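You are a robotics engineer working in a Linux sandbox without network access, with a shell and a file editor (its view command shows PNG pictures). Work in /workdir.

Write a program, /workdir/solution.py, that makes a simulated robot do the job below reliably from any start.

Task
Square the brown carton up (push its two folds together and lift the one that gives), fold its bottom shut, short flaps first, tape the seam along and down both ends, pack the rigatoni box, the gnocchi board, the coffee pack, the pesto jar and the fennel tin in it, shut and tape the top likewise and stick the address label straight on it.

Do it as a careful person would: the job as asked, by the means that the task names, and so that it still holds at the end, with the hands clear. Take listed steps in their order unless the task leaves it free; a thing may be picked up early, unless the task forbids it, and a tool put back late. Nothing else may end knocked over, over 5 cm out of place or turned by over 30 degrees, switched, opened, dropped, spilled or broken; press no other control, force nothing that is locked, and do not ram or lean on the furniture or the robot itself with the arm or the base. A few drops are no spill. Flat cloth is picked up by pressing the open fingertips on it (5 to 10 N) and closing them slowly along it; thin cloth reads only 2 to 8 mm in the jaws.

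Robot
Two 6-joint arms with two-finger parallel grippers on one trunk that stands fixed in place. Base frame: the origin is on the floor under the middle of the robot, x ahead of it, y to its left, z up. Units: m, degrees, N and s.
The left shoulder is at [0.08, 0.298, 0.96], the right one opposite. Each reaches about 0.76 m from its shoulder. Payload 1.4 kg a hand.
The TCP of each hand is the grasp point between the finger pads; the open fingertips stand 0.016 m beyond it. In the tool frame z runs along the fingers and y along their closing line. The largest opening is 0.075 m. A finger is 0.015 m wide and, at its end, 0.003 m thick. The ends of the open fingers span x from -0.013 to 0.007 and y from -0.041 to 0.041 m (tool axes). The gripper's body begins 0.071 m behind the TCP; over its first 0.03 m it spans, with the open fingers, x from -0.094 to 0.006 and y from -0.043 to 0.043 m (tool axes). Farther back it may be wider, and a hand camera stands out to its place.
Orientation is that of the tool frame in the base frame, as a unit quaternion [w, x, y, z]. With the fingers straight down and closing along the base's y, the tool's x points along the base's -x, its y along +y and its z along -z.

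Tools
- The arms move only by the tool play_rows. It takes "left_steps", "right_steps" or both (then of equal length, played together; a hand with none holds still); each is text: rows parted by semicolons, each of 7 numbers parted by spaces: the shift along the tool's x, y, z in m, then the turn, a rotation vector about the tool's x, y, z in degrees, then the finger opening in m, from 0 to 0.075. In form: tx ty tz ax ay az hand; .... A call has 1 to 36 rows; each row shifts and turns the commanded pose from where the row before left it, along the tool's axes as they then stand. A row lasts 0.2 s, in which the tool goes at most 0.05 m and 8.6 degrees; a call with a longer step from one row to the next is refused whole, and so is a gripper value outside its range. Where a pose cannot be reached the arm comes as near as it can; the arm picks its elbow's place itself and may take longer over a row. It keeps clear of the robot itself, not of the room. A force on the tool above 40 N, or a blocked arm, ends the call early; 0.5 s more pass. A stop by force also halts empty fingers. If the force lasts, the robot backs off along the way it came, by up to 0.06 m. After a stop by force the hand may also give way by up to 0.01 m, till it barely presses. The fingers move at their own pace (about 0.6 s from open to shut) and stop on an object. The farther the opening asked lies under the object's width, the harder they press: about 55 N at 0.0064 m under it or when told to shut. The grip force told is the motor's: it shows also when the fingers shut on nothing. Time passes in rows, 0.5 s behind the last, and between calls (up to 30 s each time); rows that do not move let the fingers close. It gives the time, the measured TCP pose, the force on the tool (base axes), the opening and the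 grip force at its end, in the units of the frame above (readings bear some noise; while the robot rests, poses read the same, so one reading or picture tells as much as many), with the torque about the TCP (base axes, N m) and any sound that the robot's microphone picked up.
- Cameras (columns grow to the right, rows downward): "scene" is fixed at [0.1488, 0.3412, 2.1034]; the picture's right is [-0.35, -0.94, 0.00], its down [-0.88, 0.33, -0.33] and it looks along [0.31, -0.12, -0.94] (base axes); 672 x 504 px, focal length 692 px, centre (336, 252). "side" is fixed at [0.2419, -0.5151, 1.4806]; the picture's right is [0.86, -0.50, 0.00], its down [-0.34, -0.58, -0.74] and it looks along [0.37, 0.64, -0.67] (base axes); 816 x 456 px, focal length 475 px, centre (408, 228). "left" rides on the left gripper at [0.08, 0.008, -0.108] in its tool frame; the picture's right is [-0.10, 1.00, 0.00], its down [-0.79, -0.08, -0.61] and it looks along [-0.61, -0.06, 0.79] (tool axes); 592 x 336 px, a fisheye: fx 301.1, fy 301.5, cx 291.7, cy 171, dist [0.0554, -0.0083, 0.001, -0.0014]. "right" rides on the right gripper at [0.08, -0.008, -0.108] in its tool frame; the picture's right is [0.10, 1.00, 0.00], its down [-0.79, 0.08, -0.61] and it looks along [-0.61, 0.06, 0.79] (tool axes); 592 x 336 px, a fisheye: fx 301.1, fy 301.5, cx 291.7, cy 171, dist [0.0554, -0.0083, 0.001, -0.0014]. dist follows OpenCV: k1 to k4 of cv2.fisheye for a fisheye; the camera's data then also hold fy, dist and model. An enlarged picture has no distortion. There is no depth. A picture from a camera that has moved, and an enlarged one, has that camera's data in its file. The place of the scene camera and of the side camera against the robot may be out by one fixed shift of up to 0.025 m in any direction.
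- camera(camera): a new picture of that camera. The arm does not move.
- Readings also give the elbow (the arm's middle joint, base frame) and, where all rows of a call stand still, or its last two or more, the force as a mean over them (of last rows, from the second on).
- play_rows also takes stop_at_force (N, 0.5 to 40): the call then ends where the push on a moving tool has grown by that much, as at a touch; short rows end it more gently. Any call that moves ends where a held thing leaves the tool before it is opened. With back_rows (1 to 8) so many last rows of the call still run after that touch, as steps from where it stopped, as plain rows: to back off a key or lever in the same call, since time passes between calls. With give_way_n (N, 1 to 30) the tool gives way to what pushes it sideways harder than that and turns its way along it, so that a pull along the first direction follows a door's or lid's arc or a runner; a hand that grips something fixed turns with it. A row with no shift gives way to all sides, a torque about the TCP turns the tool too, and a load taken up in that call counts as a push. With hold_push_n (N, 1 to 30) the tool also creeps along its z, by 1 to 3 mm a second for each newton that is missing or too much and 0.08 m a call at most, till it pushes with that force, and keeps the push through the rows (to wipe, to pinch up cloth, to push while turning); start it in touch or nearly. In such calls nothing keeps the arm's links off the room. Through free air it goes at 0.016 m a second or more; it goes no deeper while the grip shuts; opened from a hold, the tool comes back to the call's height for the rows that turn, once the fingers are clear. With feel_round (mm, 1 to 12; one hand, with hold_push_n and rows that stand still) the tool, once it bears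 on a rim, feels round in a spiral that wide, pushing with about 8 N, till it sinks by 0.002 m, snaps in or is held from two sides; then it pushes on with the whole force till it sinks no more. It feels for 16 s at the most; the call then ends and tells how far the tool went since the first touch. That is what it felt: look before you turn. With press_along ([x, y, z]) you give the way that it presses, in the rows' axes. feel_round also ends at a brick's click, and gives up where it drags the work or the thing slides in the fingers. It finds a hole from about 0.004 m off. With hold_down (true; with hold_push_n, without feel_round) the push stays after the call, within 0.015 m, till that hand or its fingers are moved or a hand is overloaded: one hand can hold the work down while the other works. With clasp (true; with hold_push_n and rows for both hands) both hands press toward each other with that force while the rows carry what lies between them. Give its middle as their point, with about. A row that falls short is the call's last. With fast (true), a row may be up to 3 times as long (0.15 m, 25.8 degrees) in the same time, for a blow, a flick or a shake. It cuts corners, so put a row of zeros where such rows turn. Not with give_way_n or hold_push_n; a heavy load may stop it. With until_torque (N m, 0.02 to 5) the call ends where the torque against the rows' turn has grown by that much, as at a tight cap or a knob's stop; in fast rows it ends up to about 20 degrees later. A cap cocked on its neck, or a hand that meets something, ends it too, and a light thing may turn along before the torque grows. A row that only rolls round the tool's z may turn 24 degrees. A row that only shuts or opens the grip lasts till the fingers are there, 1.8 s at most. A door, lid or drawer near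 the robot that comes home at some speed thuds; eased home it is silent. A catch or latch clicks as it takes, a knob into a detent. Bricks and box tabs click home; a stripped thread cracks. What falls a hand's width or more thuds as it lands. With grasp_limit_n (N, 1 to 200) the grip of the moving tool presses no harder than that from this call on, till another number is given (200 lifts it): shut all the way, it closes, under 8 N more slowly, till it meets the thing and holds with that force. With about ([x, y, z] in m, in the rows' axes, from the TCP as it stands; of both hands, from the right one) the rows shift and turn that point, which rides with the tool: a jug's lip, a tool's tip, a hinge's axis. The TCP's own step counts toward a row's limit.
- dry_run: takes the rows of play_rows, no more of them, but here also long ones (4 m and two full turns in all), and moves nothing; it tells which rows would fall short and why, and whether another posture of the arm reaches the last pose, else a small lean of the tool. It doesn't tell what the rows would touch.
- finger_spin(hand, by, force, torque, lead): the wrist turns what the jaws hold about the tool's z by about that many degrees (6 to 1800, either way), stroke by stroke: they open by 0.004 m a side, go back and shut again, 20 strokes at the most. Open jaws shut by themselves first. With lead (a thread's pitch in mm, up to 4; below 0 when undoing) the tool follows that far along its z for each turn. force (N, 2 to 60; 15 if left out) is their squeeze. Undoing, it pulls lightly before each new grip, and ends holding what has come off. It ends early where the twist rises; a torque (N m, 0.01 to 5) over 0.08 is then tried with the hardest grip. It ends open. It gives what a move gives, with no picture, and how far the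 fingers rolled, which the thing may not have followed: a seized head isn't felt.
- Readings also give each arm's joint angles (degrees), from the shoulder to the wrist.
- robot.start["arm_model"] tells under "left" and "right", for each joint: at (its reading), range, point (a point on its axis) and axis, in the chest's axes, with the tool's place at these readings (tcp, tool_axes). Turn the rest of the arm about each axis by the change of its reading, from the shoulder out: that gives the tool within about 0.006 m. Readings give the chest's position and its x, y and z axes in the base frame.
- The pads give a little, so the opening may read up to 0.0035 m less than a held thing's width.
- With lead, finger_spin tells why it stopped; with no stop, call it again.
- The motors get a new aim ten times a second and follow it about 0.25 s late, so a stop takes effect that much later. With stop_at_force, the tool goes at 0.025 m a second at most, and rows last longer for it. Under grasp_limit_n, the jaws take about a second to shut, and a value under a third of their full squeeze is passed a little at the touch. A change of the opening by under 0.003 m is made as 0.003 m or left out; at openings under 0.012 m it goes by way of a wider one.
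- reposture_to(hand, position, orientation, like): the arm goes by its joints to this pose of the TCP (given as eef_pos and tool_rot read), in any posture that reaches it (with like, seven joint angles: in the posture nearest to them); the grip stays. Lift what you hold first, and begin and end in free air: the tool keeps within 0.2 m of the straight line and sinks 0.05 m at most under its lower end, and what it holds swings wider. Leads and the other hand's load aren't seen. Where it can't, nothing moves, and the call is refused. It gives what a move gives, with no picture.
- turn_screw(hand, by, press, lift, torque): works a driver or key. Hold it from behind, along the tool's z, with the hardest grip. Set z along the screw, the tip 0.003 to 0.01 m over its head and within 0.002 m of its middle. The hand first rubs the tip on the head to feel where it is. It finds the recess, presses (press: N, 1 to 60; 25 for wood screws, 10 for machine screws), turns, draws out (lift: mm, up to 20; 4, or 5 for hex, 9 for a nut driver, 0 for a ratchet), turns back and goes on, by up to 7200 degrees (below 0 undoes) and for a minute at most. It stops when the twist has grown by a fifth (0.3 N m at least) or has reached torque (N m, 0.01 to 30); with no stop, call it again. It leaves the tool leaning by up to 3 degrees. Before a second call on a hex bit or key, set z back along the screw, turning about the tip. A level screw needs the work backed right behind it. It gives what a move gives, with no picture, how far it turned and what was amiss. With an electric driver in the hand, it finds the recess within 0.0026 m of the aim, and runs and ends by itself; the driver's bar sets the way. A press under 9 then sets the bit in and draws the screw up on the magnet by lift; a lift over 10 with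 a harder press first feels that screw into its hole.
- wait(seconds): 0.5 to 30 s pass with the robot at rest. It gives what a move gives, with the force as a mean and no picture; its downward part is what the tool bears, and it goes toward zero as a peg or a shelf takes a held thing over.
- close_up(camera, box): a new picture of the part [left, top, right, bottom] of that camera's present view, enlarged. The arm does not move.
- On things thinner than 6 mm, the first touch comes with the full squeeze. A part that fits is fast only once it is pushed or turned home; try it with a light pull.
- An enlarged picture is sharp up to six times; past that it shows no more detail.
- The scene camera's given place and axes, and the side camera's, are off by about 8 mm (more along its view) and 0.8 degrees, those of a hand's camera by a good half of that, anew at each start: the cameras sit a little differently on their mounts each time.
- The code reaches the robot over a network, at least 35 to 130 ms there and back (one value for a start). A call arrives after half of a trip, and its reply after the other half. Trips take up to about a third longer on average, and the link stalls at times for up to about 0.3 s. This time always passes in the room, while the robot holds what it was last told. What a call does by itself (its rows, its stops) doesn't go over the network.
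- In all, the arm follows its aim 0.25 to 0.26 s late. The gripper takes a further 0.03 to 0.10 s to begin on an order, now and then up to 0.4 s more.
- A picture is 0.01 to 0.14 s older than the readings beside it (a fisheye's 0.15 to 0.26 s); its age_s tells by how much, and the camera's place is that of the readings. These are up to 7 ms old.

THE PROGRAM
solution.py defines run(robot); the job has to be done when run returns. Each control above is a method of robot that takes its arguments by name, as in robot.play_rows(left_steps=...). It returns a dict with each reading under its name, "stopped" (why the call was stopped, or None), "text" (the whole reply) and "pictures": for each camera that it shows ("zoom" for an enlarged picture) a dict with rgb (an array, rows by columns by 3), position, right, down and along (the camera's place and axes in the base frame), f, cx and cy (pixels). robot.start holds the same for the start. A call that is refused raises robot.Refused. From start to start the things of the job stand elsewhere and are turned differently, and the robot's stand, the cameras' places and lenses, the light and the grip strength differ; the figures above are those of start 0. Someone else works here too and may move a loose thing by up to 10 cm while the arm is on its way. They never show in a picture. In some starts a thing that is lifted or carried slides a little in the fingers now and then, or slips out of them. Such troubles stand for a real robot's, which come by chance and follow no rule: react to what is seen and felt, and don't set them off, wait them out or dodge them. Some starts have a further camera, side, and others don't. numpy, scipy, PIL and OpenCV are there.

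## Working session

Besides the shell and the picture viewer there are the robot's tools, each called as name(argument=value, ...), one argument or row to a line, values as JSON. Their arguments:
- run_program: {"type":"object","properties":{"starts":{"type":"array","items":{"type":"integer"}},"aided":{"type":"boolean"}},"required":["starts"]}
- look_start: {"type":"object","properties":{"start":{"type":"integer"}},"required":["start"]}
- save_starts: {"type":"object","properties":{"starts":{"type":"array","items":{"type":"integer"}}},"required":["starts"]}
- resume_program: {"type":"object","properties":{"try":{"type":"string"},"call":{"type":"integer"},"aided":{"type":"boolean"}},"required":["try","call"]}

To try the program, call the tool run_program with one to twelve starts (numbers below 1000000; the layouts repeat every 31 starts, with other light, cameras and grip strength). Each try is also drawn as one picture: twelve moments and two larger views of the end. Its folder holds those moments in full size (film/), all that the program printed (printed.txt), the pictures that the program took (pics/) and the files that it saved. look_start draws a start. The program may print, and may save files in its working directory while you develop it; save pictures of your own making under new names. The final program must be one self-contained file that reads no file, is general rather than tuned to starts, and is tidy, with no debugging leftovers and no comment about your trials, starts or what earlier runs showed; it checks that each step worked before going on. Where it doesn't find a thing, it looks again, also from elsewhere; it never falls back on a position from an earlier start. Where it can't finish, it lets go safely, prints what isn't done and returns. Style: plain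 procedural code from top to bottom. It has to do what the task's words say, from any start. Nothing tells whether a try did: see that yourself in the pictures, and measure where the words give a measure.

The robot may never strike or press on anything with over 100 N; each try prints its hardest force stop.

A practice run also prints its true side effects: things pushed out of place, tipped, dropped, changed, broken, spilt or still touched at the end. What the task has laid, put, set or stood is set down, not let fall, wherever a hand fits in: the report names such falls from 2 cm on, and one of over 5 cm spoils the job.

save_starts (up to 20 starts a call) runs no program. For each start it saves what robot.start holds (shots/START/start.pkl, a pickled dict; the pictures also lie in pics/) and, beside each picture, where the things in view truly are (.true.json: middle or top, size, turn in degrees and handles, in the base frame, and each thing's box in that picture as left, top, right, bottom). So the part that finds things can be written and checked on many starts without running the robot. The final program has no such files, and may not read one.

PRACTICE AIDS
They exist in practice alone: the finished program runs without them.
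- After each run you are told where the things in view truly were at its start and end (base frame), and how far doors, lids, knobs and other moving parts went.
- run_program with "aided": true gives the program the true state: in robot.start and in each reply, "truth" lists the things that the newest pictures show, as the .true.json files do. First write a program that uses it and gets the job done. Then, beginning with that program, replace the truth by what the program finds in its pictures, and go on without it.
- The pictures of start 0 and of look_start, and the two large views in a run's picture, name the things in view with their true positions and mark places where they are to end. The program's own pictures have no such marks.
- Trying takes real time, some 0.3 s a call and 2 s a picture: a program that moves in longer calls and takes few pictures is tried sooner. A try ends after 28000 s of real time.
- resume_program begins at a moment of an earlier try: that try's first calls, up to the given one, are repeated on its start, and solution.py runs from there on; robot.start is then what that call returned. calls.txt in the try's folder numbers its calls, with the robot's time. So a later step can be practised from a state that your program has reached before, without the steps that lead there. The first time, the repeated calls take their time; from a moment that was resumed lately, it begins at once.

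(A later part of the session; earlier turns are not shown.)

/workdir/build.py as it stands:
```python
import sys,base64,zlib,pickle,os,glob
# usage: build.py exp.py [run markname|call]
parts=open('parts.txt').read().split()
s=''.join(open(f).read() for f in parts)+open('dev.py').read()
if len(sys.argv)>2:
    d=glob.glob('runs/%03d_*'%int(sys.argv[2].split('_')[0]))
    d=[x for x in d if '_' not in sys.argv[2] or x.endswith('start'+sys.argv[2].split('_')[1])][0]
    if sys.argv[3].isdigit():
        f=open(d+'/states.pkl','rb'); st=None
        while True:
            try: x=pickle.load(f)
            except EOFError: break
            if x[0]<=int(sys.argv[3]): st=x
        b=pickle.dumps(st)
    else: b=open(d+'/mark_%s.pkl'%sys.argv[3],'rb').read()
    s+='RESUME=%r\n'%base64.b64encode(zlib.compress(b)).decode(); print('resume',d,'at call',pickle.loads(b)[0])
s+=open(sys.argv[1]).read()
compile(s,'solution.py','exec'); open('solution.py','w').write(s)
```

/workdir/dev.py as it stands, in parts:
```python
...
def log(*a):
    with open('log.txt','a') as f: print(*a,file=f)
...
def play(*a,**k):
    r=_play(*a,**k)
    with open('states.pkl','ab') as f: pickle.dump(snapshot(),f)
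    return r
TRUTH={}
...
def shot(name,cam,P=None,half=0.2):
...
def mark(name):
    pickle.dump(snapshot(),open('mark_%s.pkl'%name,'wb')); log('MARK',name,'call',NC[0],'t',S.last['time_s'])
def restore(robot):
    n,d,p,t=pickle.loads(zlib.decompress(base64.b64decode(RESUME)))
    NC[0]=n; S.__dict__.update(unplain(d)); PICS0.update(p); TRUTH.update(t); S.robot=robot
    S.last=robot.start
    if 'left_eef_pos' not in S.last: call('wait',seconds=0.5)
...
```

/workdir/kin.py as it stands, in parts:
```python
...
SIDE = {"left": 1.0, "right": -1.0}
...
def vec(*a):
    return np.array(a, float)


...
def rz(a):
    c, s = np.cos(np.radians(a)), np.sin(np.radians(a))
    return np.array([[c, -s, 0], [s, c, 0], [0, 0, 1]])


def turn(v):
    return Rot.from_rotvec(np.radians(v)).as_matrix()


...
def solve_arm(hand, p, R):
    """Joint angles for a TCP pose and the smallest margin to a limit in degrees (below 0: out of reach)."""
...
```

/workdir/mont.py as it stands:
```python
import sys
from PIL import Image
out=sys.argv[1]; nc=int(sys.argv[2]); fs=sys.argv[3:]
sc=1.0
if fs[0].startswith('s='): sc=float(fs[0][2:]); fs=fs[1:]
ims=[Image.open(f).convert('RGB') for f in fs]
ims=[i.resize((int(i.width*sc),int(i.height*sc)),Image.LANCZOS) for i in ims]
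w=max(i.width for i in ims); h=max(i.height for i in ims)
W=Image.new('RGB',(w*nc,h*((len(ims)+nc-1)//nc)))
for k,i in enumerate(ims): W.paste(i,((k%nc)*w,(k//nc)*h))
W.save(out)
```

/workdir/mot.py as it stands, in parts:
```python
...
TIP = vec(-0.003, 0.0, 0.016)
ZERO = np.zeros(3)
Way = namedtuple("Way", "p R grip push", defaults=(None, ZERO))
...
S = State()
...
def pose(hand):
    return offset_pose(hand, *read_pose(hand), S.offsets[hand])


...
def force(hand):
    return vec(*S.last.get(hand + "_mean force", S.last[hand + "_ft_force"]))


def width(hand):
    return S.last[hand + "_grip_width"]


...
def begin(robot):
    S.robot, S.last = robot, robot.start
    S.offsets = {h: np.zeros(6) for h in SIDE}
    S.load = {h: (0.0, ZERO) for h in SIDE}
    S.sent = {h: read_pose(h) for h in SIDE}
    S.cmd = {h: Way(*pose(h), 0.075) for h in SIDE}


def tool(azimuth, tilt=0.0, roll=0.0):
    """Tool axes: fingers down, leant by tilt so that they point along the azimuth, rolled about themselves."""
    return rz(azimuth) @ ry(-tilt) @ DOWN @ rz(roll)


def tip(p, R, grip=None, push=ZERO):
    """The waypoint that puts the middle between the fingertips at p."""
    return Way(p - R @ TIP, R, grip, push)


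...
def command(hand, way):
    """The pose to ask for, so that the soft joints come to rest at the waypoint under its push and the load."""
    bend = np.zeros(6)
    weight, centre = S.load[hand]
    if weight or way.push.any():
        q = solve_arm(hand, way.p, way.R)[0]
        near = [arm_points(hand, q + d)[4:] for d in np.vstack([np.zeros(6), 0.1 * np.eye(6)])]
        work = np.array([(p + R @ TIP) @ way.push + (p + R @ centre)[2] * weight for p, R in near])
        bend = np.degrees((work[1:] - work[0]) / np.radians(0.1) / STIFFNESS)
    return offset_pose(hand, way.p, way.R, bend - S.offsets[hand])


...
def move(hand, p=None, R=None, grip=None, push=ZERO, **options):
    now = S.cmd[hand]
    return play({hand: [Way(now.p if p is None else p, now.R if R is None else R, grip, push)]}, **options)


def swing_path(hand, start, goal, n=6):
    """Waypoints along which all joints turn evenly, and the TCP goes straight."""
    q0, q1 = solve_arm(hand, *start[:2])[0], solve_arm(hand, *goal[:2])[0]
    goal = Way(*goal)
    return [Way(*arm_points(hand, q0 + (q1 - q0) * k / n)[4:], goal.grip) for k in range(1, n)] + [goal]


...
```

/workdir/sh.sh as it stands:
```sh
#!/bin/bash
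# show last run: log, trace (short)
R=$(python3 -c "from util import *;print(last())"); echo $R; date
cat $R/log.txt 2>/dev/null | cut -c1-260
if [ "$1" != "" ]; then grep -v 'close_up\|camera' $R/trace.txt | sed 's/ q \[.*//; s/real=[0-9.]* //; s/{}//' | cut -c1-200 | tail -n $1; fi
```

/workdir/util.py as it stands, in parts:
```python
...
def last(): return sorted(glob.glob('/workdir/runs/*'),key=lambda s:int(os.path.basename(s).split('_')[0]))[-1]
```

```bash
cd /workdir; ls runs/003_start0 runs/004_start0 runs/005_start9 runs/006_start9 | head -120; cat e1.py e2.py | head -60
```

```text
runs/003_start0:
calls.txt
card.png
card1.png
card2.png
card3.png
card4.png
cards.png
carts.png
film
film.png
gun.png
guns.png
label.png
labels.png
pics
printed.txt
solution.py

runs/004_start0:
calls.txt
film
film.png
pics
printed.txt
solution.py

runs/005_start9:
calls.txt
film
film.png
g0.pkl
g0.png
g1.pkl
g1.png
g2.pkl
g2.png
g3.pkl
g3.png
g4.pkl
g4.png
g5.pkl
g5.png
g6.pkl
g6.png
h0.pkl
h0.png
h0s.pkl
h0s.png
h1.pkl
h1.png
h1s.pkl
h1s.png
h2.pkl
h2.png
h2s.pkl
h2s.png
pics
printed.txt
solution.py
trace.txt

runs/006_start9:
a0.pkl
a0.png
a1.pkl
a1.png
a2.pkl
a2.png
a3.pkl
a3.png
a4.pkl
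a4.png
a5.pkl
a5.png
a6.pkl
a6.png
a7.pkl
a7.png
a8.pkl
a8.png
calls.txt
film
film.png
log.txt
mark_sq.pkl
pics
printed.txt
solution.py
trace.txt
def run(robot):
    def show(tag,r):
        print(tag,r['time_s'],r['right_eef_pos'],r['right_tool_rot'],r['right_ft_force'],r['right_joint angles'],r['stopped'],list(r['pictures']))
    show('start',robot.start)
    t=time.time()
    r=robot.play_rows(right_steps='0 0 0 0 0 0 0.075');show('zero',r);print(r['text'])
    for i in range(3):
        r=robot.play_rows(right_steps='0 0 0 0 0 0 0.075');show('zero',r)
    for i in range(3):
        r=robot.play_rows(right_steps=';'.join(['-0.02 -0.02 0 0 0 0 0.075']*5));show('out',r)
        r=robot.play_rows(right_steps='0 0 0 0 0 0 0.075');show('zero',r)
        r=robot.play_rows(right_steps=';'.join(['0.02 0.02 0 0 0 0 0.075']*5));show('back',r)
    r=robot.play_rows(right_steps=';'.join(['-0.02 -0.03 0 0 0 0 0.075']*5));show('out',r)
    for i in range(6):
        r=robot.play_rows(right_steps='0 0 -0.002 0 0 0 0.075');show('up2',r)
    for i in range(6):
        r=robot.play_rows(right_steps='0 0 0.002 0 0 0 0.075');show('dn2',r)
    for i in range(6):
        r=robot.play_rows(right_steps='0 0.002 0 0 0 0 0.075');show('y2',r)
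    r=robot.wait(seconds=1);show('wait',r)
    print(robot.dry_run(right_steps='-0.4 0 0 0 0 0 0.075')['text'])
    print(time.time()-t)
def run(robot):
    begin(robot)
    # gun views
    play({'right':[(vec(0.40,-0.42,0.90),tool(0,0))],'left':[(vec(0.42,0.0,0.88),tool(-30,0))]})
    shot('g0','right',vec(0.55,-0.40,0.77),0.06)
    shot('h0','side',vec(0.42,0.0,0.95),0.2)
    shot('h0s','scene',vec(0.42,0.0,0.95),0.2)
    play({'right':[(vec(0.555,-0.40,0.85),tool(0,38))],'left':[(vec(0.42,0.0,0.95),tool(-90,90,0),0.075)]})
    shot('g1','right',vec(0.56,-0.40,0.77),0.06)
    shot('h1','side',vec(0.42,0.05,0.95),0.2)
    shot('h1s','scene',vec(0.42,0.05,0.95),0.2)
    play({'right':[(vec(0.50,-0.30,0.86),tool(-70,10))],'left':[(vec(0.42,0.0,0.95),tool(-90,90,-90),0.0)]})
    shot('g2','right',vec(0.56,-0.40,0.77),0.06)
    shot('h2','side',vec(0.42,0.05,0.95),0.2)
    shot('h2s','scene',vec(0.42,0.05,0.95),0.2)
    play({'right':[(vec(0.30,-0.30,0.95),tool(0,0))],'left':[(vec(0.35,0.2,0.9),tool(-20,0,0),0.0)]})
    shot('g3','scene',vec(0.45,-0.41,0.77),0.22)
    shot('g4','scene',vec(0.56,-0.40,0.77),0.1)
    shot('g5','side',vec(0.56,-0.40,0.77),0.1)
    shot('g6','side',vec(0.45,-0.41,0.77),0.22)
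    move('left',vec(0.35,0.2,0.775))
    for z in [0.765,0.755,0.745,0.735,0.725,0.715,0.775]:
        move('left',vec(0.35,0.2,z),step=0.01,rest=3)
    move('left',vec(0.35,0.2,0.73),stop_at_force=5)
    move('left',rest=3)
    move('left',vec(0.35,0.2,0.80),rest=3)
```

```bash
cd /workdir; python3 mont.py v/m.png 2 runs/003_start0/card1.png runs/003_start0/card2.png runs/003_start0/card3.png runs/003_start0/card4.png; python3 mont.py v/m1.png 2 runs/005_start9/g0.png runs/005_start9/g1.png runs/005_start9/g2.png runs/005_start9/g5.png; python3 -c "
from PIL import Image
for f in ['v/m.png','v/m1.png','runs/003_start0/card.png']: print(Image.open(f).size)"
```

```text
(1344, 1008)
(1632, 1184)
(672, 504)
```

View /workdir/v/m.png

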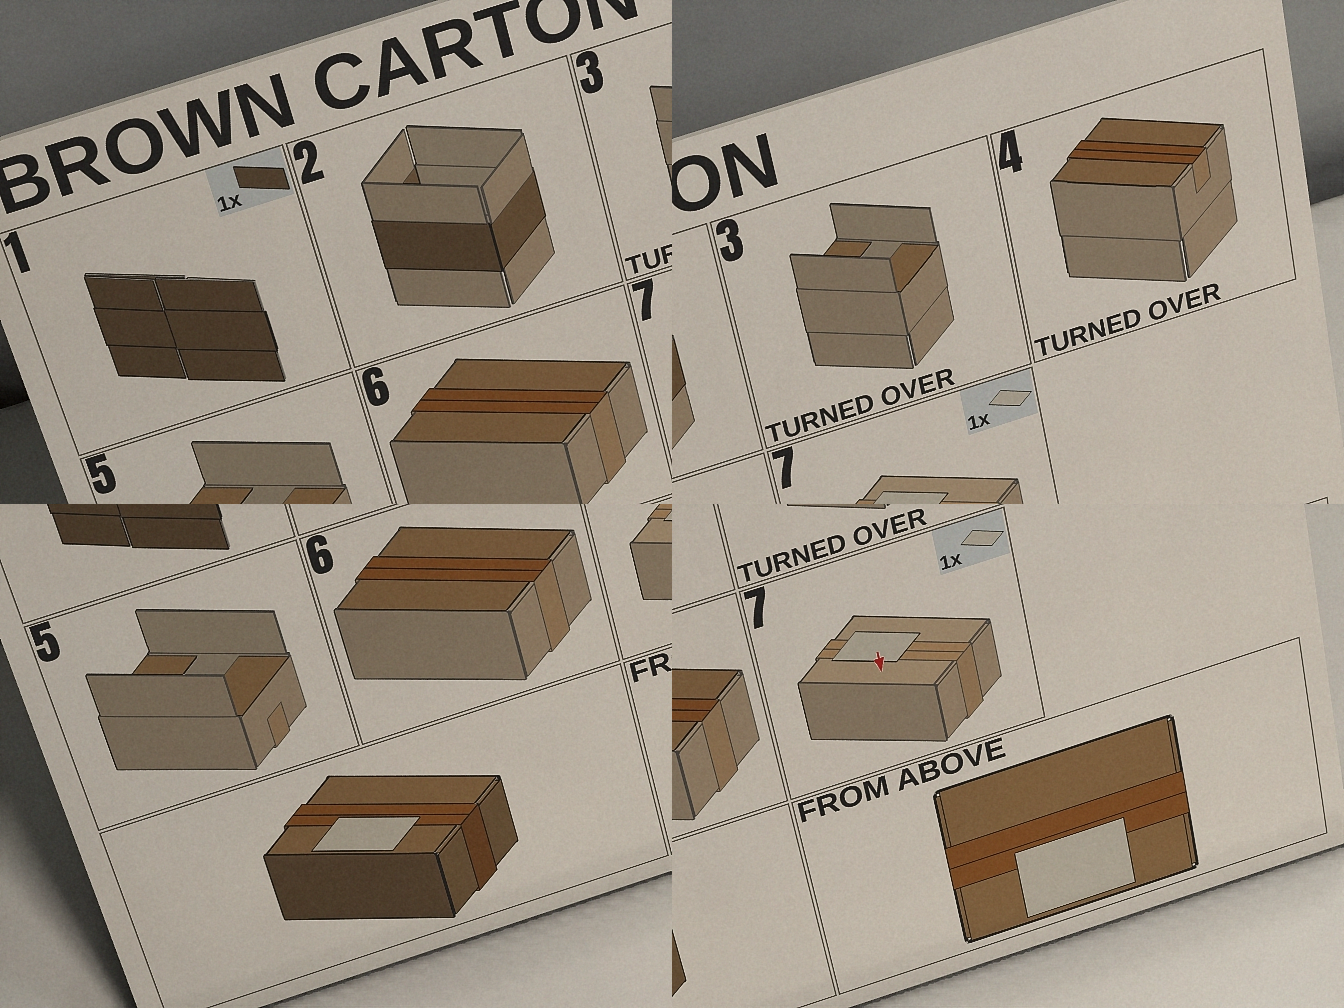

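View /workdir/v/m1.png

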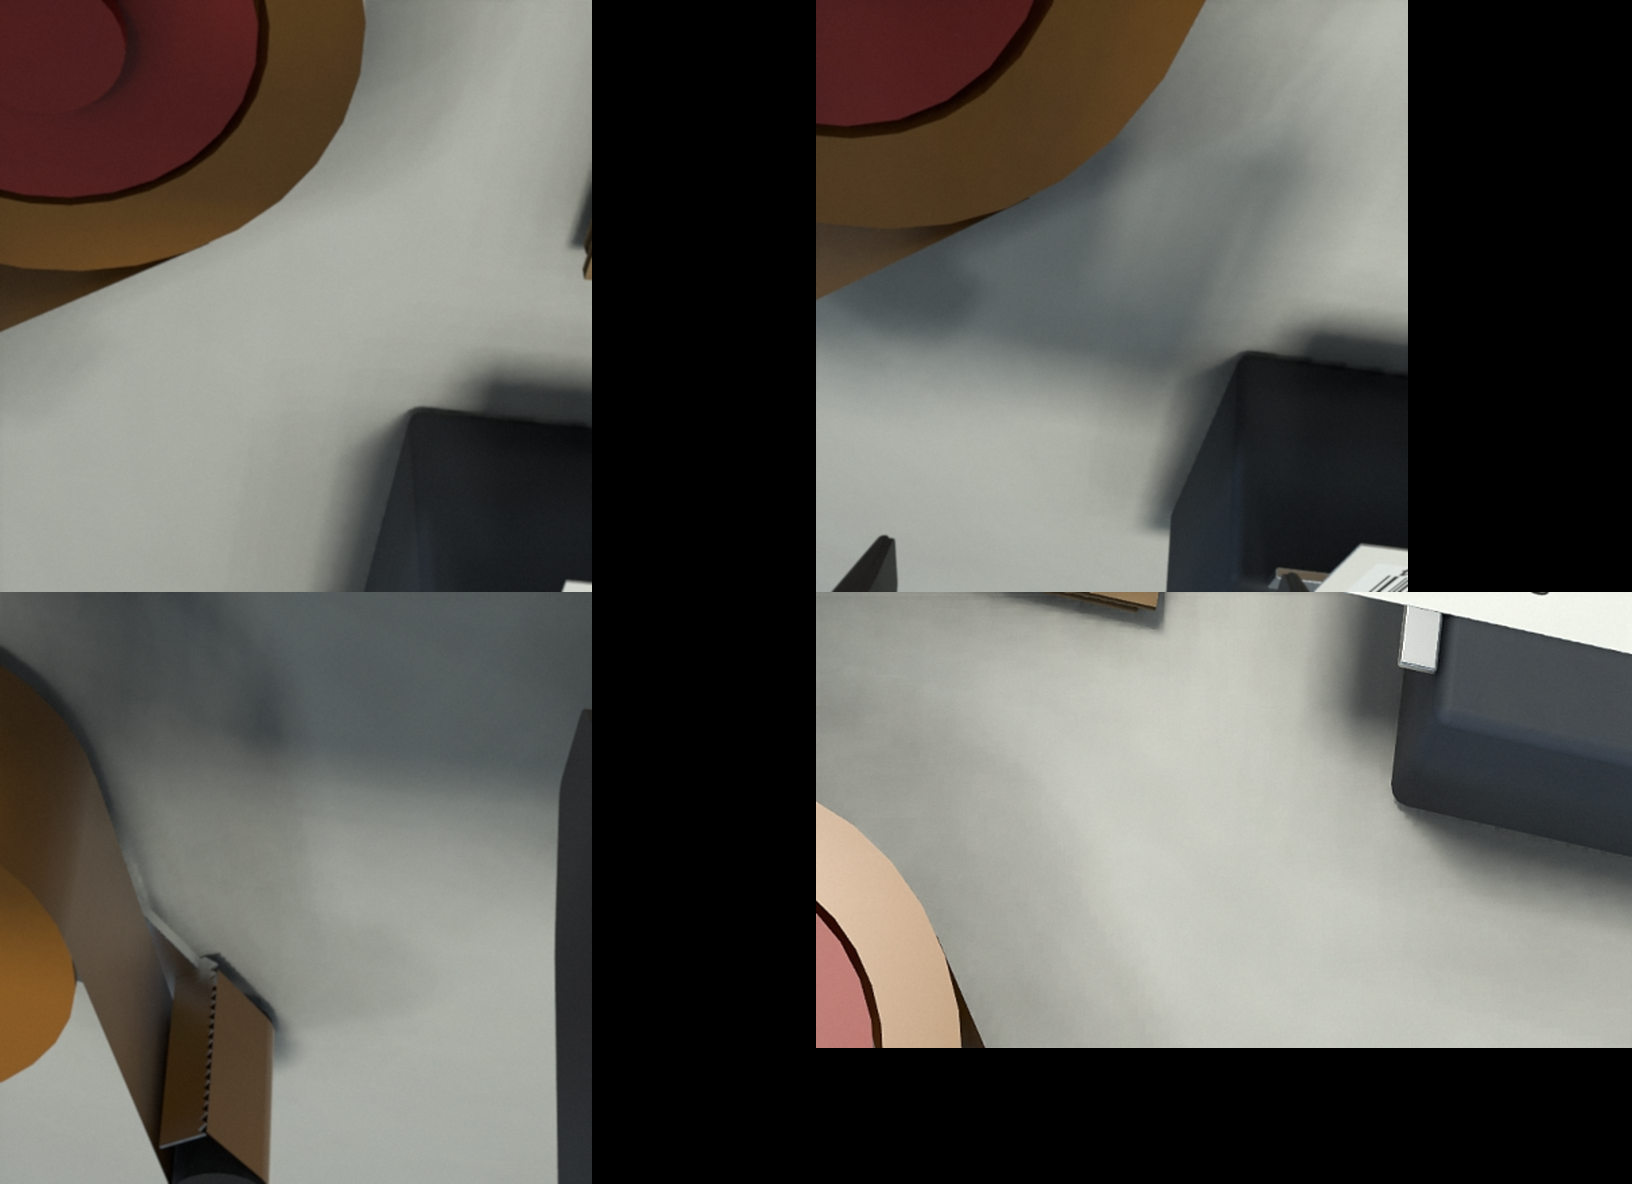

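```bash
cd /workdir; R=runs/022_start9; python3 mont.py v/m.png 2 $R/bd.png $R/bl.png $R/c1d.png $R/c1l.png; grep -l gun -r runs/*/solution.py | head -30; ls runs/0{07,08,09,10,21}_start9 | head -100
```

```text
runs/003_start0/solution.py
runs/005_start9/solution.py
runs/021_start9/solution.py
runs/022_start9/solution.py
runs/007_start9:
a0.pkl
a0.png
a1.pkl
a1.png
a2.pkl
a2.png
a3.pkl
a3.png
a4.pkl
a4.png
calls.txt
film
film.png
log.txt
mark_pre.pkl
pics
printed.txt
solution.py
trace.txt

runs/008_start9:
c_left_00.pkl
c_left_00.png
c_left_01.pkl
c_left_01.png
c_left_02.pkl
c_left_02.png
c_left_03.pkl
c_left_03.png
c_left_04.pkl
c_left_04.png
c_left_05.pkl
c_left_05.png
c_left_06.pkl
c_left_06.png
c_left_07.pkl
c_left_07.png
c_left_08.pkl
c_left_08.png
c_left_09.pkl
c_left_09.png
c_left_10.pkl
c_left_10.png
c_left_11.pkl
c_left_11.png
c_left_12.pkl
c_left_12.png
c_left_13.pkl
c_left_13.png
c_left_14.pkl
c_left_14.png
c_left_15.pkl
c_left_15.png
c_right_00.pkl
c_right_00.png
c_right_01.pkl
c_right_01.png
c_right_02.pkl
c_right_02.png
c_right_03.pkl
c_right_03.png
c_right_04.pkl
c_right_04.png
c_right_05.pkl
c_right_05.png
c_right_06.pkl
c_right_06.png
c_right_07.pkl
c_right_07.png
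c_right_08.pkl
c_right_08.png
c_right_09.pkl
c_right_09.png
c_right_10.pkl
c_right_10.png
c_right_11.pkl
c_right_11.png
c_right_12.pkl
c_right_12.png
c_right_13.pkl
c_right_13.png
c_right_14.pkl
c_right_14.png
c_right_15.pkl
c_right_15.png
calls.txt
film
film.png
pics
printed.txt
scene.pkl
scene.png
scenez.pkl
scenez.png
side.pkl
side.png
sidez.pkl
sidez.png
solution.py
```

View /workdir/v/m.png

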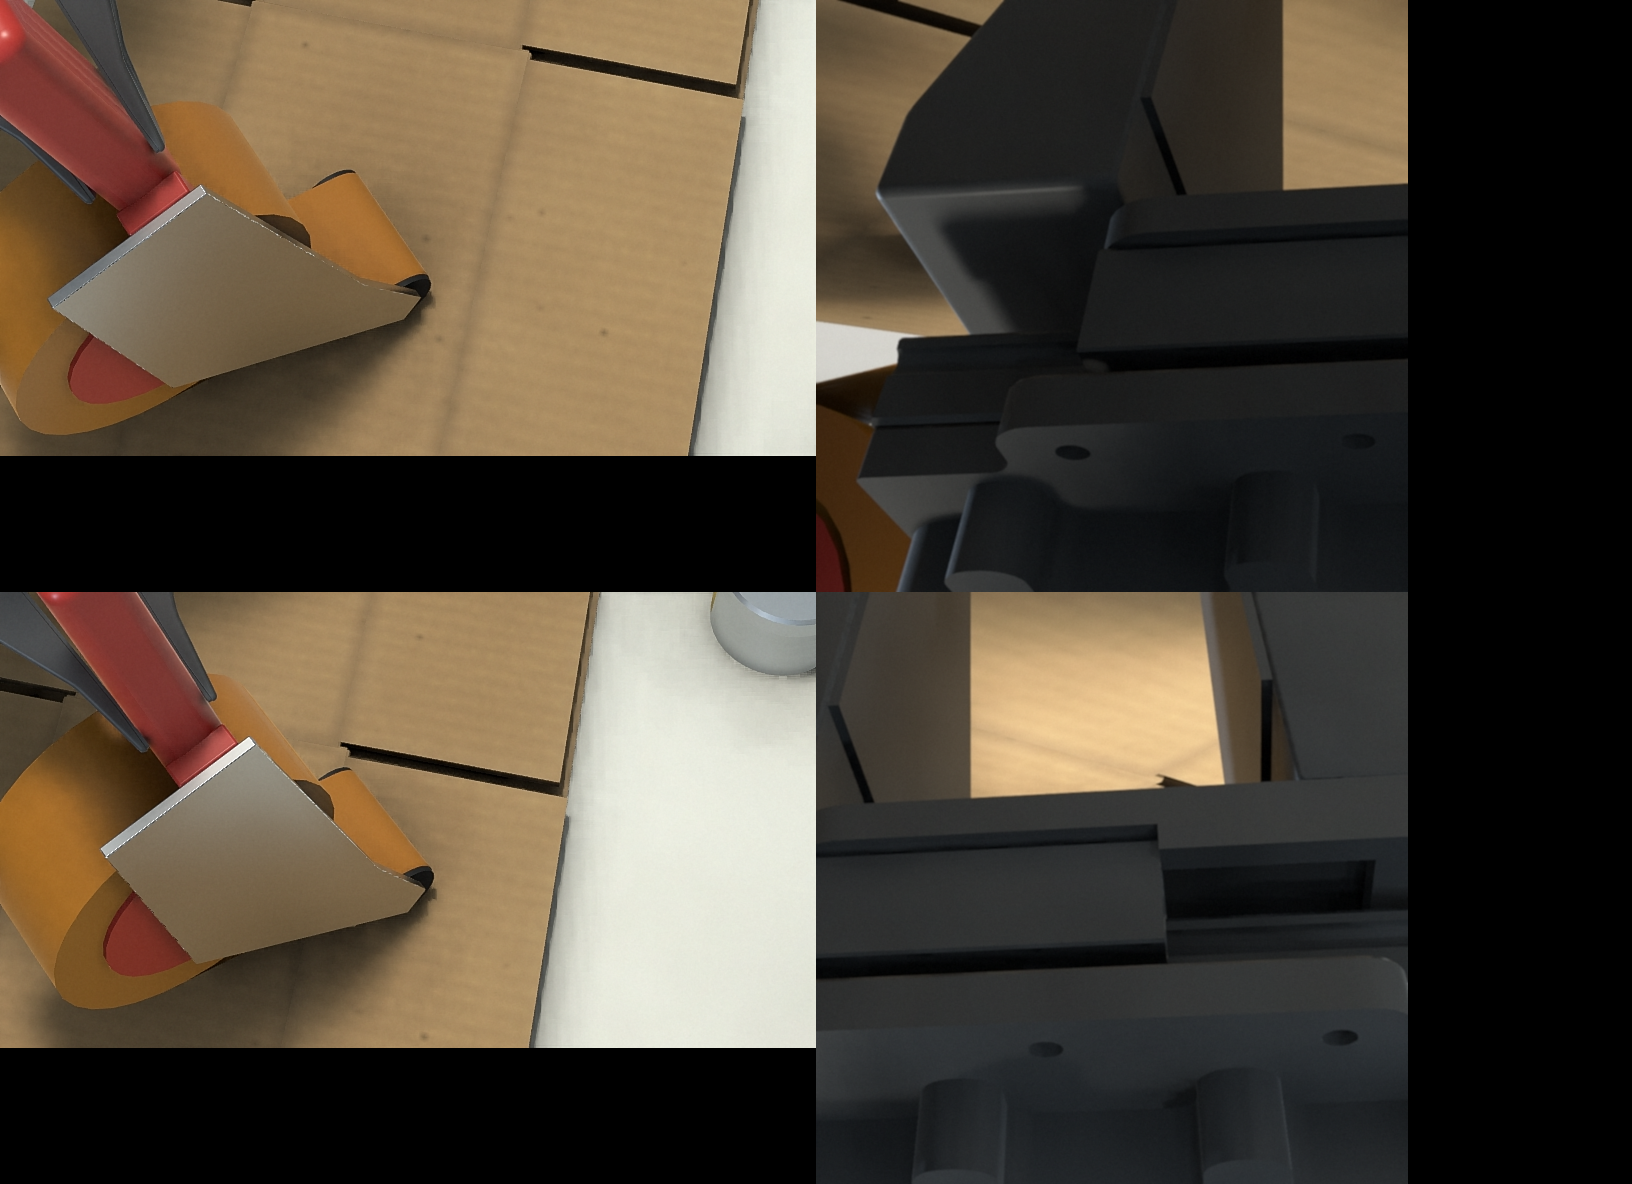

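```bash
cd /workdir; cat > e10.py <<'EOF'
def gun():
    g=TRUTH.get('red tape gun',{}); log('gun',{k:g.get(k) for k in('centre','yaw','tilt')},'w',width('right'),'F',force('right'),'M',S.last['right_moment'],[k for k in TRUTH if 'tape' in k])
G=rz(10); O=vec(0.589,-0.493,0.769)
P=O+G@vec(-0.205,0.036,-0.003); R=tool(10,35)
Gt=R.T@G; Ot=R.T@(O-P)
def at(o,az,al,push=ZERO,lean=0):
    m=rz(az)@X; f=-(np.cos(np.radians(al))*m+np.sin(np.radians(al))*Z); u=rz(az)@Y
    Rg=turn(lean*m)@np.array([f,np.cross(u,f),u]).T; Rt=Rg@Gt.T
    return Way(o-Rt@Ot,Rt,None,push)
def views(n,o):
    shot(n+'d','side',o+0.01*Z,0.08); shot(n+'l','left'); gun()
def roller():
    p,Rt=pose('right'); return p+Rt@Ot
def run(robot):
    restore(robot)
    m=rz(45)@X; o=roller()
    play({'left':[tip(vec(0.34,0.02,0.80),tool(-45,15),0.03),tip(vec(0.36,0.08,0.747),tool(-60,15),0.03),tip(vec(0.36,0.06,0.747),tool(-60,15),0.03,-12*Z)]})
    for k,(F,lean) in enumerate([(8,0),(14,0),(14,3),(14,-3)]):
        play({'right':[at(o,45,105,-F*Z,lean)]},step=0.004,rest=3); log('press',roller()-o,force('right'))
        o=o+0.015*m
        play({'right':[at(o,45,105,-F*Z,lean)]},step=0.004); log('roller',roller()-o)
        views('c%d'%k,o)
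    mark('run')
    play({'right':[at(o+0.03*Z,45,105)]},step=0.005,rest=2); views('u',o)
EOF
python3 build.py e10.py 22 down
```

```text
resume runs/022_start9 at call 14
```

resume_program(
  try="022_start9",
  call=14,
  aided=true,
)

```text
start 9: the program ran to its end; ended at 44 s after 20 calls; force stops 0; side effects: pp gun is still touched; picture: runs/023_start9/film.png
truly, at the start (base frame, m): brown carton middle [0.41, -0.045, 0.742], turned -90.0 degrees; rigatoni box middle [0.591, 0.324, 0.761], turned 10.0 degrees; brown carton inside top [0.36, -0.045, 0.828], turned -90.0 degrees; gnocchi board middle [0.455, 0.44, 0.748], turned 12.0 degrees; coffee pack middle [0.386, 0.341, 0.76], turned -20.0 degrees; pesto jar middle [0.605, 0.144, 0.766], turned 67.0 degrees; fennel tin middle [0.623, 0.008, 0.76], turned -145.0 degrees; address label middle [0.635, -0.3, 0.815], turned -90.0 degrees; red tape gun middle [0.439, -0.466, 0.769], turned 10.0 degrees; brown carton right bottom flap middle [0.315, -0.25, 0.745], turned to -0.0 degrees (shut 90.0, open 0.0); brown carton back bottom flap middle [0.311, -0.215, 0.752], turned to 0.0 degrees (shut 90.0, open 0.0); brown carton left bottom flap middle [0.315, -0.01, 0.749], turned to 0.0 degrees (shut 90.0, open 0.0); brown carton right wall middle [0.41, -0.25, 0.745], turned to 2.0 degrees (shut 90.0, open 0.0); brown carton left wall middle [0.41, -0.01, 0.749], turned to 2.0 degrees (shut 90.0, open 0.0); brown carton back wall middle [0.41, -0.215, 0.752], turned to 178.0 degrees (shut 90.0, open 0.0); brown carton front bottom flap middle [0.311, -0.045, 0.742], turned to 0.0 degrees (shut 90.0, open 0.0)
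truly, at the end (base frame, m): brown carton middle [0.41, -0.045, 0.742], turned -90.0 degrees; rigatoni box middle [0.591, 0.324, 0.761], turned 10.0 degrees; brown carton inside top [0.36, -0.045, 0.829], turned -90.0 degrees; gnocchi board middle [0.455, 0.44, 0.748], turned 12.0 degrees; coffee pack middle [0.386, 0.341, 0.76], turned -20.0 degrees; pesto jar middle [0.605, 0.144, 0.766], turned 67.0 degrees; fennel tin middle [0.623, 0.008, 0.76], turned -145.0 degrees; address label middle [0.635, -0.3, 0.815], turned -90.0 degrees; red tape gun middle [0.403, -0.212, 0.917], turned 40.0 degrees; brown carton left bottom flap middle [0.315, -0.01, 0.748], turned to 0.3 degrees (shut 90.0, open 0.0); brown carton left wall middle [0.41, -0.01, 0.749], turned to 2.0 degrees (shut 90.0, open 0.0); brown carton front bottom flap middle [0.311, -0.045, 0.742], turned to -0.0 degrees (shut 90.0, open 0.0); brown carton left top flap middle [0.505, -0.01, 0.749], turned to 0.0 degrees (shut 90.0, open 0.0); brown carton front top flap middle [0.509, -0.045, 0.742], turned to 0.0 degrees (shut 90.0, open 0.0); brown carton back wall middle [0.41, -0.215, 0.752], turned to 178.0 degrees (shut 90.0, open 0.0); brown carton right wall middle [0.41, -0.25, 0.745], turned to 2.0 degrees (shut 90.0, open 0.0)
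truly, parts that move: brown carton right bottom flap turns from 90 (shut) to 0 (open) degrees: -0 at the start, -0 to -0 on the way, -0 at the end; brown carton back bottom flap turns from 90 (shut) to 0 (open) degrees: 0 at the start, 0 to 0 on the way, 0 at the end; brown carton left bottom flap turns from 90 (shut) to 0 (open) degrees: 0 at the start, 0 to 0.3 on the way, 0.3 at the end; brown carton right wall turns from 90 (shut) to 0 (open) degrees: 2 at the start, 2 to 2 on the way, 2 at the end; brown carton left wall turns from 90 (shut) to 0 (open) degrees: 2 at the start, 2 to 2 on the way, 2 at the end; brown carton back wall turns from 90 (shut) to 0 (open) degrees: 178 at the start, 178 to 178 on the way, 178 at the end; brown carton front bottom flap turns from 90 (shut) to 0 (open) degrees: 0 at the start, 0 to 0 on the way, -0 at the end; brown carton left top flap turns from 90 (shut) to 0 (open) degrees: 0 at the start, 0 to 0 on the way, 0 at the end
```

```bash
cd /workdir; ./sh.sh; R=runs/023_start9; python3 mont.py v/m.png 2 s=0.8 $R/c0d.png $R/c1d.png $R/c3d.png $R/ud.png $R/c1l.png $R/ul.png
```

```text
/workdir/runs/023_start9
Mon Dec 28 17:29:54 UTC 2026
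press [ 0.0011  0.0089 -0.001 ] [-1.18 -4.28  0.91]
roller [ 0.0006  0.0087 -0.0009]
gun {'centre': [0.373, -0.241, 0.886], 'yaw': 45.0, 'tilt': 90} w 0.0218 F [-2.  -3.4  1.2] M [0.33, -0.22, 0.03] ['red tape gun']
press [ 0.0002  0.0144 -0.0029] [ 0.03 -0.5   4.6 ]
roller [ 0.001   0.0147 -0.0027]
gun {'centre': [0.384, -0.228, 0.883], 'yaw': 47.0, 'tilt': 89} w 0.0218 F [-3.1 -2.3  4.7] M [0.37, -0.51, -0.03] ['red tape gun']
press [ 0.0032  0.0154 -0.0019] [0.1  1.34 3.51]
roller [ 0.0028  0.0174 -0.0021]
gun {'centre': [0.401, -0.22, 0.883], 'yaw': 55.0, 'tilt': 86} w 0.0218 F [-2.  -4.   3.9] M [0.44, -0.51, 0.02] ['red tape gun']
press [ 0.0034  0.0217 -0.0031] [-0.41 -3.6   5.13]
roller [ 0.0029  0.022  -0.0029]
gun {'centre': [0.403, -0.198, 0.881], 'yaw': 41.0, 'tilt': 91} w 0.0218 F [-0.5 -4.2  4. ] M [0.56, -0.48, -0.04] ['red tape gun']
MARK run call 31 t 39.4
gun {'centre': [0.403, -0.212, 0.917], 'yaw': 40.0, 'tilt': 92} w 0.0218 F [ 0.15  0.65 -7.59] M [0.05, 0.01, 0.05] ['red tape gun']
```

View /workdir/v/m.png

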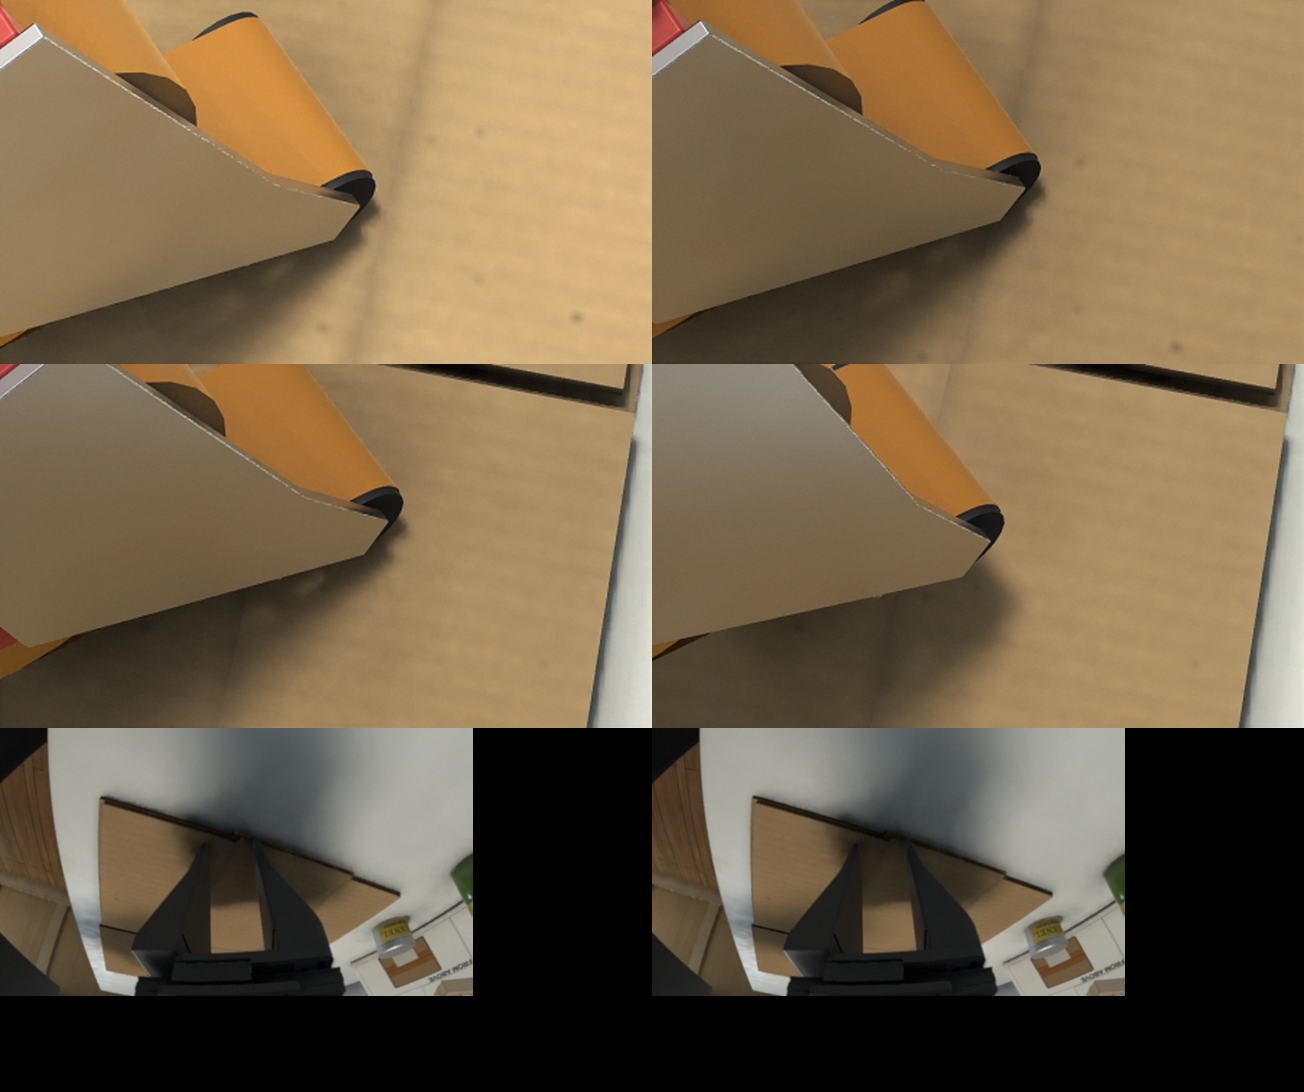

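```bash
cd /workdir; python3 - <<'EOF'
import re
s=open('mot.py').read()
s=s.replace("""    S.load = {h: (0.0, ZERO) for h in SIDE}
""","""    S.load = {h: (0.0, ZERO) for h in SIDE}
    S.point = {h: TIP for h in SIDE}
""").replace("(p + R @ TIP) @ way.push","(p + R @ S.point[hand]) @ way.push")
open('mot.py','w').write(s)
EOF
cat > t.py <<'EOF'
from util import *
G=rz(10); O=vec(0.589,-0.493,0.769)
P=O+G@vec(-0.205,0.036,-0.003); R=tool(10,35)
Gt=R.T@G; Ot=R.T@(O-P)
def at(o,az,al,push=ZERO,lean=0):
    m=rz(az)@X; f=-(np.cos(np.radians(al))*m+np.sin(np.radians(al))*Z); u=rz(az)@Y
    Rg=turn(lean*m)@np.array([f,np.cross(u,f),u]).T; Rt=Rg@Gt.T
    return Way(o-Rt@Ot,Rt,None,push)
for al in (30,45,60,75,90,105,125):
    print(al,[(az,int(solve_arm('right',*at(vec(0.45,-0.2,0.76),az,al)[:2])[1])) for az in range(0,360,15) if solve_arm('right',*at(vec(0.45,-0.2,0.76),az,al)[:2])[1]>0])
EOF
python3 t.py
```

```text
30 [(180, 9), (195, 16), (210, 2)]
45 [(60, 1), (165, 9), (180, 24), (195, 23), (210, 2)]
60 [(45, 0), (165, 16), (180, 28), (195, 24)]
75 [(30, 0), (45, 15), (165, 16), (180, 31), (195, 8)]
90 [(30, 23), (45, 13), (165, 18), (180, 13)]
105 [(15, 16), (30, 31), (45, 11), (165, 16)]
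125 [(0, 7), (15, 28), (30, 23), (45, 4), (150, 2)]
```

```bash
cd /workdir; cat > e10.py <<'EOF'
def gun():
    g=TRUTH.get('red tape gun',{}); log('gun',{k:g.get(k) for k in('centre','yaw','tilt')},'w',width('right'),'F',force('right'),'M',S.last['right_moment'],[k for k in TRUTH if 'tape' in k])
G=rz(10); O=vec(0.589,-0.493,0.769)
P=O+G@vec(-0.205,0.036,-0.003); R=tool(10,35)
Gt=R.T@G; Ot=R.T@(O-P)
def at(o,az,al,push=ZERO,lean=0):
    m=rz(az)@X; f=-(np.cos(np.radians(al))*m+np.sin(np.radians(al))*Z); u=rz(az)@Y
    Rg=turn(lean*m)@np.array([f,np.cross(u,f),u]).T; Rt=Rg@Gt.T
    return Way(o-Rt@Ot,Rt,None,push)
def views(n,o):
    shot(n+'d','side',o+0.01*Z,0.12); shot(n+'s','scene',o,0.15); gun()
def roller():
    p,Rt=pose('right'); return p+Rt@Ot
def run(robot):
    restore(robot); S.point={'left':TIP,'right':Ot}
    az,al=180,45
    m=rz(az)@X; o=vec(0.50,-0.2,0.80)
    play({'left':[tip(vec(0.36,0.08,0.80),tool(-60,15),0.03),tip(vec(0.36,0.08,0.747),tool(-60,15),0.03),tip(vec(0.36,0.06,0.747),tool(-60,15),0.03,-12*Z)]})
    move('right',P+0.22*Z)
    play({'right':swing_path('right',S.cmd['right'],at(o,az,al))},step=0.025,swing=5,rest=3)
    views('a',o); mark('up')
    move('right',*at(o-0.05*Z,az,al)[:2],stop_at_force=4)
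    o=roller(); log('touch',o)
    for k,F in enumerate([5,12]):
        play({'right':[at(o,az,al,-F*Z)]},step=0.004,rest=3); log('press',roller()-o,force('right'))
        o=o+0.03*m
        play({'right':[at(o,az,al,-F*Z)]},step=0.005); log('roller',roller()-o)
        views('c%d'%k,o)
    mark('run')
    play({'right':[at(o+0.03*Z+0.02*m,az,al)]},step=0.005,rest=2); views('u',o)
EOF
python3 build.py e10.py 22 held
```

```text
resume runs/022_start9 at call 3
```

resume_program(
  try="022_start9",
  call=3,
  aided=true,
)

```text
start 9: the program ran to its end; ended at 34 s after 17 calls; force stops 0; side effects: pp carton left bottom is still touched; pp gun is still touched; picture: runs/024_start9/film.png
truly, at the start (base frame, m): brown carton middle [0.41, -0.045, 0.742], turned -90.0 degrees; rigatoni box middle [0.591, 0.324, 0.761], turned 10.0 degrees; brown carton inside top [0.36, -0.045, 0.828], turned -90.0 degrees; gnocchi board middle [0.455, 0.44, 0.748], turned 12.0 degrees; coffee pack middle [0.386, 0.341, 0.76], turned -20.0 degrees; pesto jar middle [0.605, 0.144, 0.766], turned 67.0 degrees; fennel tin middle [0.623, 0.008, 0.76], turned -145.0 degrees; address label middle [0.635, -0.3, 0.815], turned -90.0 degrees; red tape gun middle [0.439, -0.466, 0.769], turned 10.0 degrees; brown carton right bottom flap middle [0.315, -0.25, 0.745], turned to -0.0 degrees (shut 90.0, open 0.0); brown carton back bottom flap middle [0.311, -0.215, 0.752], turned to 0.0 degrees (shut 90.0, open 0.0); brown carton left bottom flap middle [0.315, -0.01, 0.749], turned to 0.0 degrees (shut 90.0, open 0.0); brown carton right wall middle [0.41, -0.25, 0.745], turned to 2.0 degrees (shut 90.0, open 0.0); brown carton left wall middle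 [0.41, -0.01, 0.749], turned to 2.0 degrees (shut 90.0, open 0.0); brown carton back wall middle [0.41, -0.215, 0.752], turned to 178.0 degrees (shut 90.0, open 0.0); brown carton front bottom flap middle [0.311, -0.045, 0.742], turned to 0.0 degrees (shut 90.0, open 0.0)
truly, at the end (base frame, m): brown carton middle [0.41, -0.046, 0.742], turned -90.0 degrees; rigatoni box middle [0.591, 0.324, 0.761], turned 10.0 degrees; brown carton inside top [0.36, -0.046, 0.828], turned -90.0 degrees; gnocchi board middle [0.455, 0.44, 0.748], turned 12.0 degrees; coffee pack middle [0.386, 0.341, 0.76], turned -20.0 degrees; pesto jar middle [0.605, 0.144, 0.766], turned 67.0 degrees; fennel tin middle [0.623, 0.008, 0.76], turned -145.0 degrees; address label middle [0.635, -0.3, 0.815], turned -90.0 degrees; red tape gun middle [0.351, -0.199, 0.93], turned 1.0 degrees; brown carton left bottom flap middle [0.315, -0.011, 0.748], turned to 0.3 degrees (shut 90.0, open 0.0); brown carton left wall middle [0.41, -0.011, 0.749], turned to 2.0 degrees (shut 90.0, open 0.0); brown carton front bottom flap middle [0.311, -0.046, 0.742], turned to -0.0 degrees (shut 90.0, open 0.0); brown carton left top flap middle [0.505, -0.01, 0.749], turned to 0.0 degrees (shut 90.0, open 0.0); brown carton front top flap middle [0.509, -0.046, 0.742], turned to 0.0 degrees (shut 90.0, open 0.0); brown carton back bottom flap middle [0.311, -0.216, 0.752], turned to 0.0 degrees (shut 90.0, open 0.0); brown carton back wall middle [0.41, -0.216, 0.752], turned to 178.0 degrees (shut 90.0, open 0.0)
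truly, parts that move: brown carton right bottom flap turns from 90 (shut) to 0 (open) degrees: -0 at the start, -0 to -0 on the way, -0 at the end; brown carton back bottom flap turns from 90 (shut) to 0 (open) degrees: 0 at the start, 0 to 0 on the way, 0 at the end; brown carton left bottom flap turns from 90 (shut) to 0 (open) degrees: 0 at the start, 0 to 0.3 on the way, 0.3 at the end; brown carton right wall turns from 90 (shut) to 0 (open) degrees: 2 at the start, 2 to 2 on the way, 2 at the end; brown carton left wall turns from 90 (shut) to 0 (open) degrees: 2 at the start, 2 to 2 on the way, 2 at the end; brown carton back wall turns from 90 (shut) to 0 (open) degrees: 178 at the start, 178 to 178 on the way, 178 at the end; brown carton front bottom flap turns from 90 (shut) to 0 (open) degrees: 0 at the start, 0 to 0 on the way, -0 at the end; brown carton left top flap turns from 90 (shut) to 0 (open) degrees: 0 at the start, 0 to 0 on the way, 0 at the end
```

```bash
cd /workdir; ./sh.sh; R=runs/024_start9; python3 mont.py v/m.png 2 s=0.8 $R/ad.png $R/as.png $R/c1d.png $R/c1s.png $R/ud.png $R/us.png
```

```text
/workdir/runs/024_start9
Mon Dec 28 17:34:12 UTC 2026
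gun {'centre': [0.433, -0.198, 0.938], 'yaw': 0.0, 'tilt': 90} w 0.0218 F [ 3.07 -2.78 -4.24] M [-0.06, 0.36, -0.05] ['red tape gun']
MARK up call 8 t 17.6
touch [ 0.4975 -0.2037  0.7585]
press [-0.0008 -0.0021 -0.0004] [ 3.38 -1.03 -0.24]
roller [ 0.0004 -0.0024 -0.    ]
gun {'centre': [0.404, -0.199, 0.901], 'yaw': 0.0, 'tilt': 90} w 0.0218 F [ 3.5 -1.1 -1.8] M [0.0, -0.24, -0.01] ['red tape gun']
press [-0.0036 -0.0046 -0.0051] [-1.53  1.79  6.19]
roller [ 0.0006 -0.0083 -0.0048]
gun {'centre': [0.377, -0.2, 0.9], 'yaw': -1.0, 'tilt': 89} w 0.0218 F [ 3.1 -0.6  3.3] M [0.1, -0.88, -0.03] ['red tape gun']
MARK run call 17 t 29.2
gun {'centre': [0.351, -0.199, 0.93], 'yaw': 1.0, 'tilt': 90} w 0.0218 F [ 1.06 -0.4  -5.04] M [-0.01, 0.33, -0.06] ['red tape gun']
```

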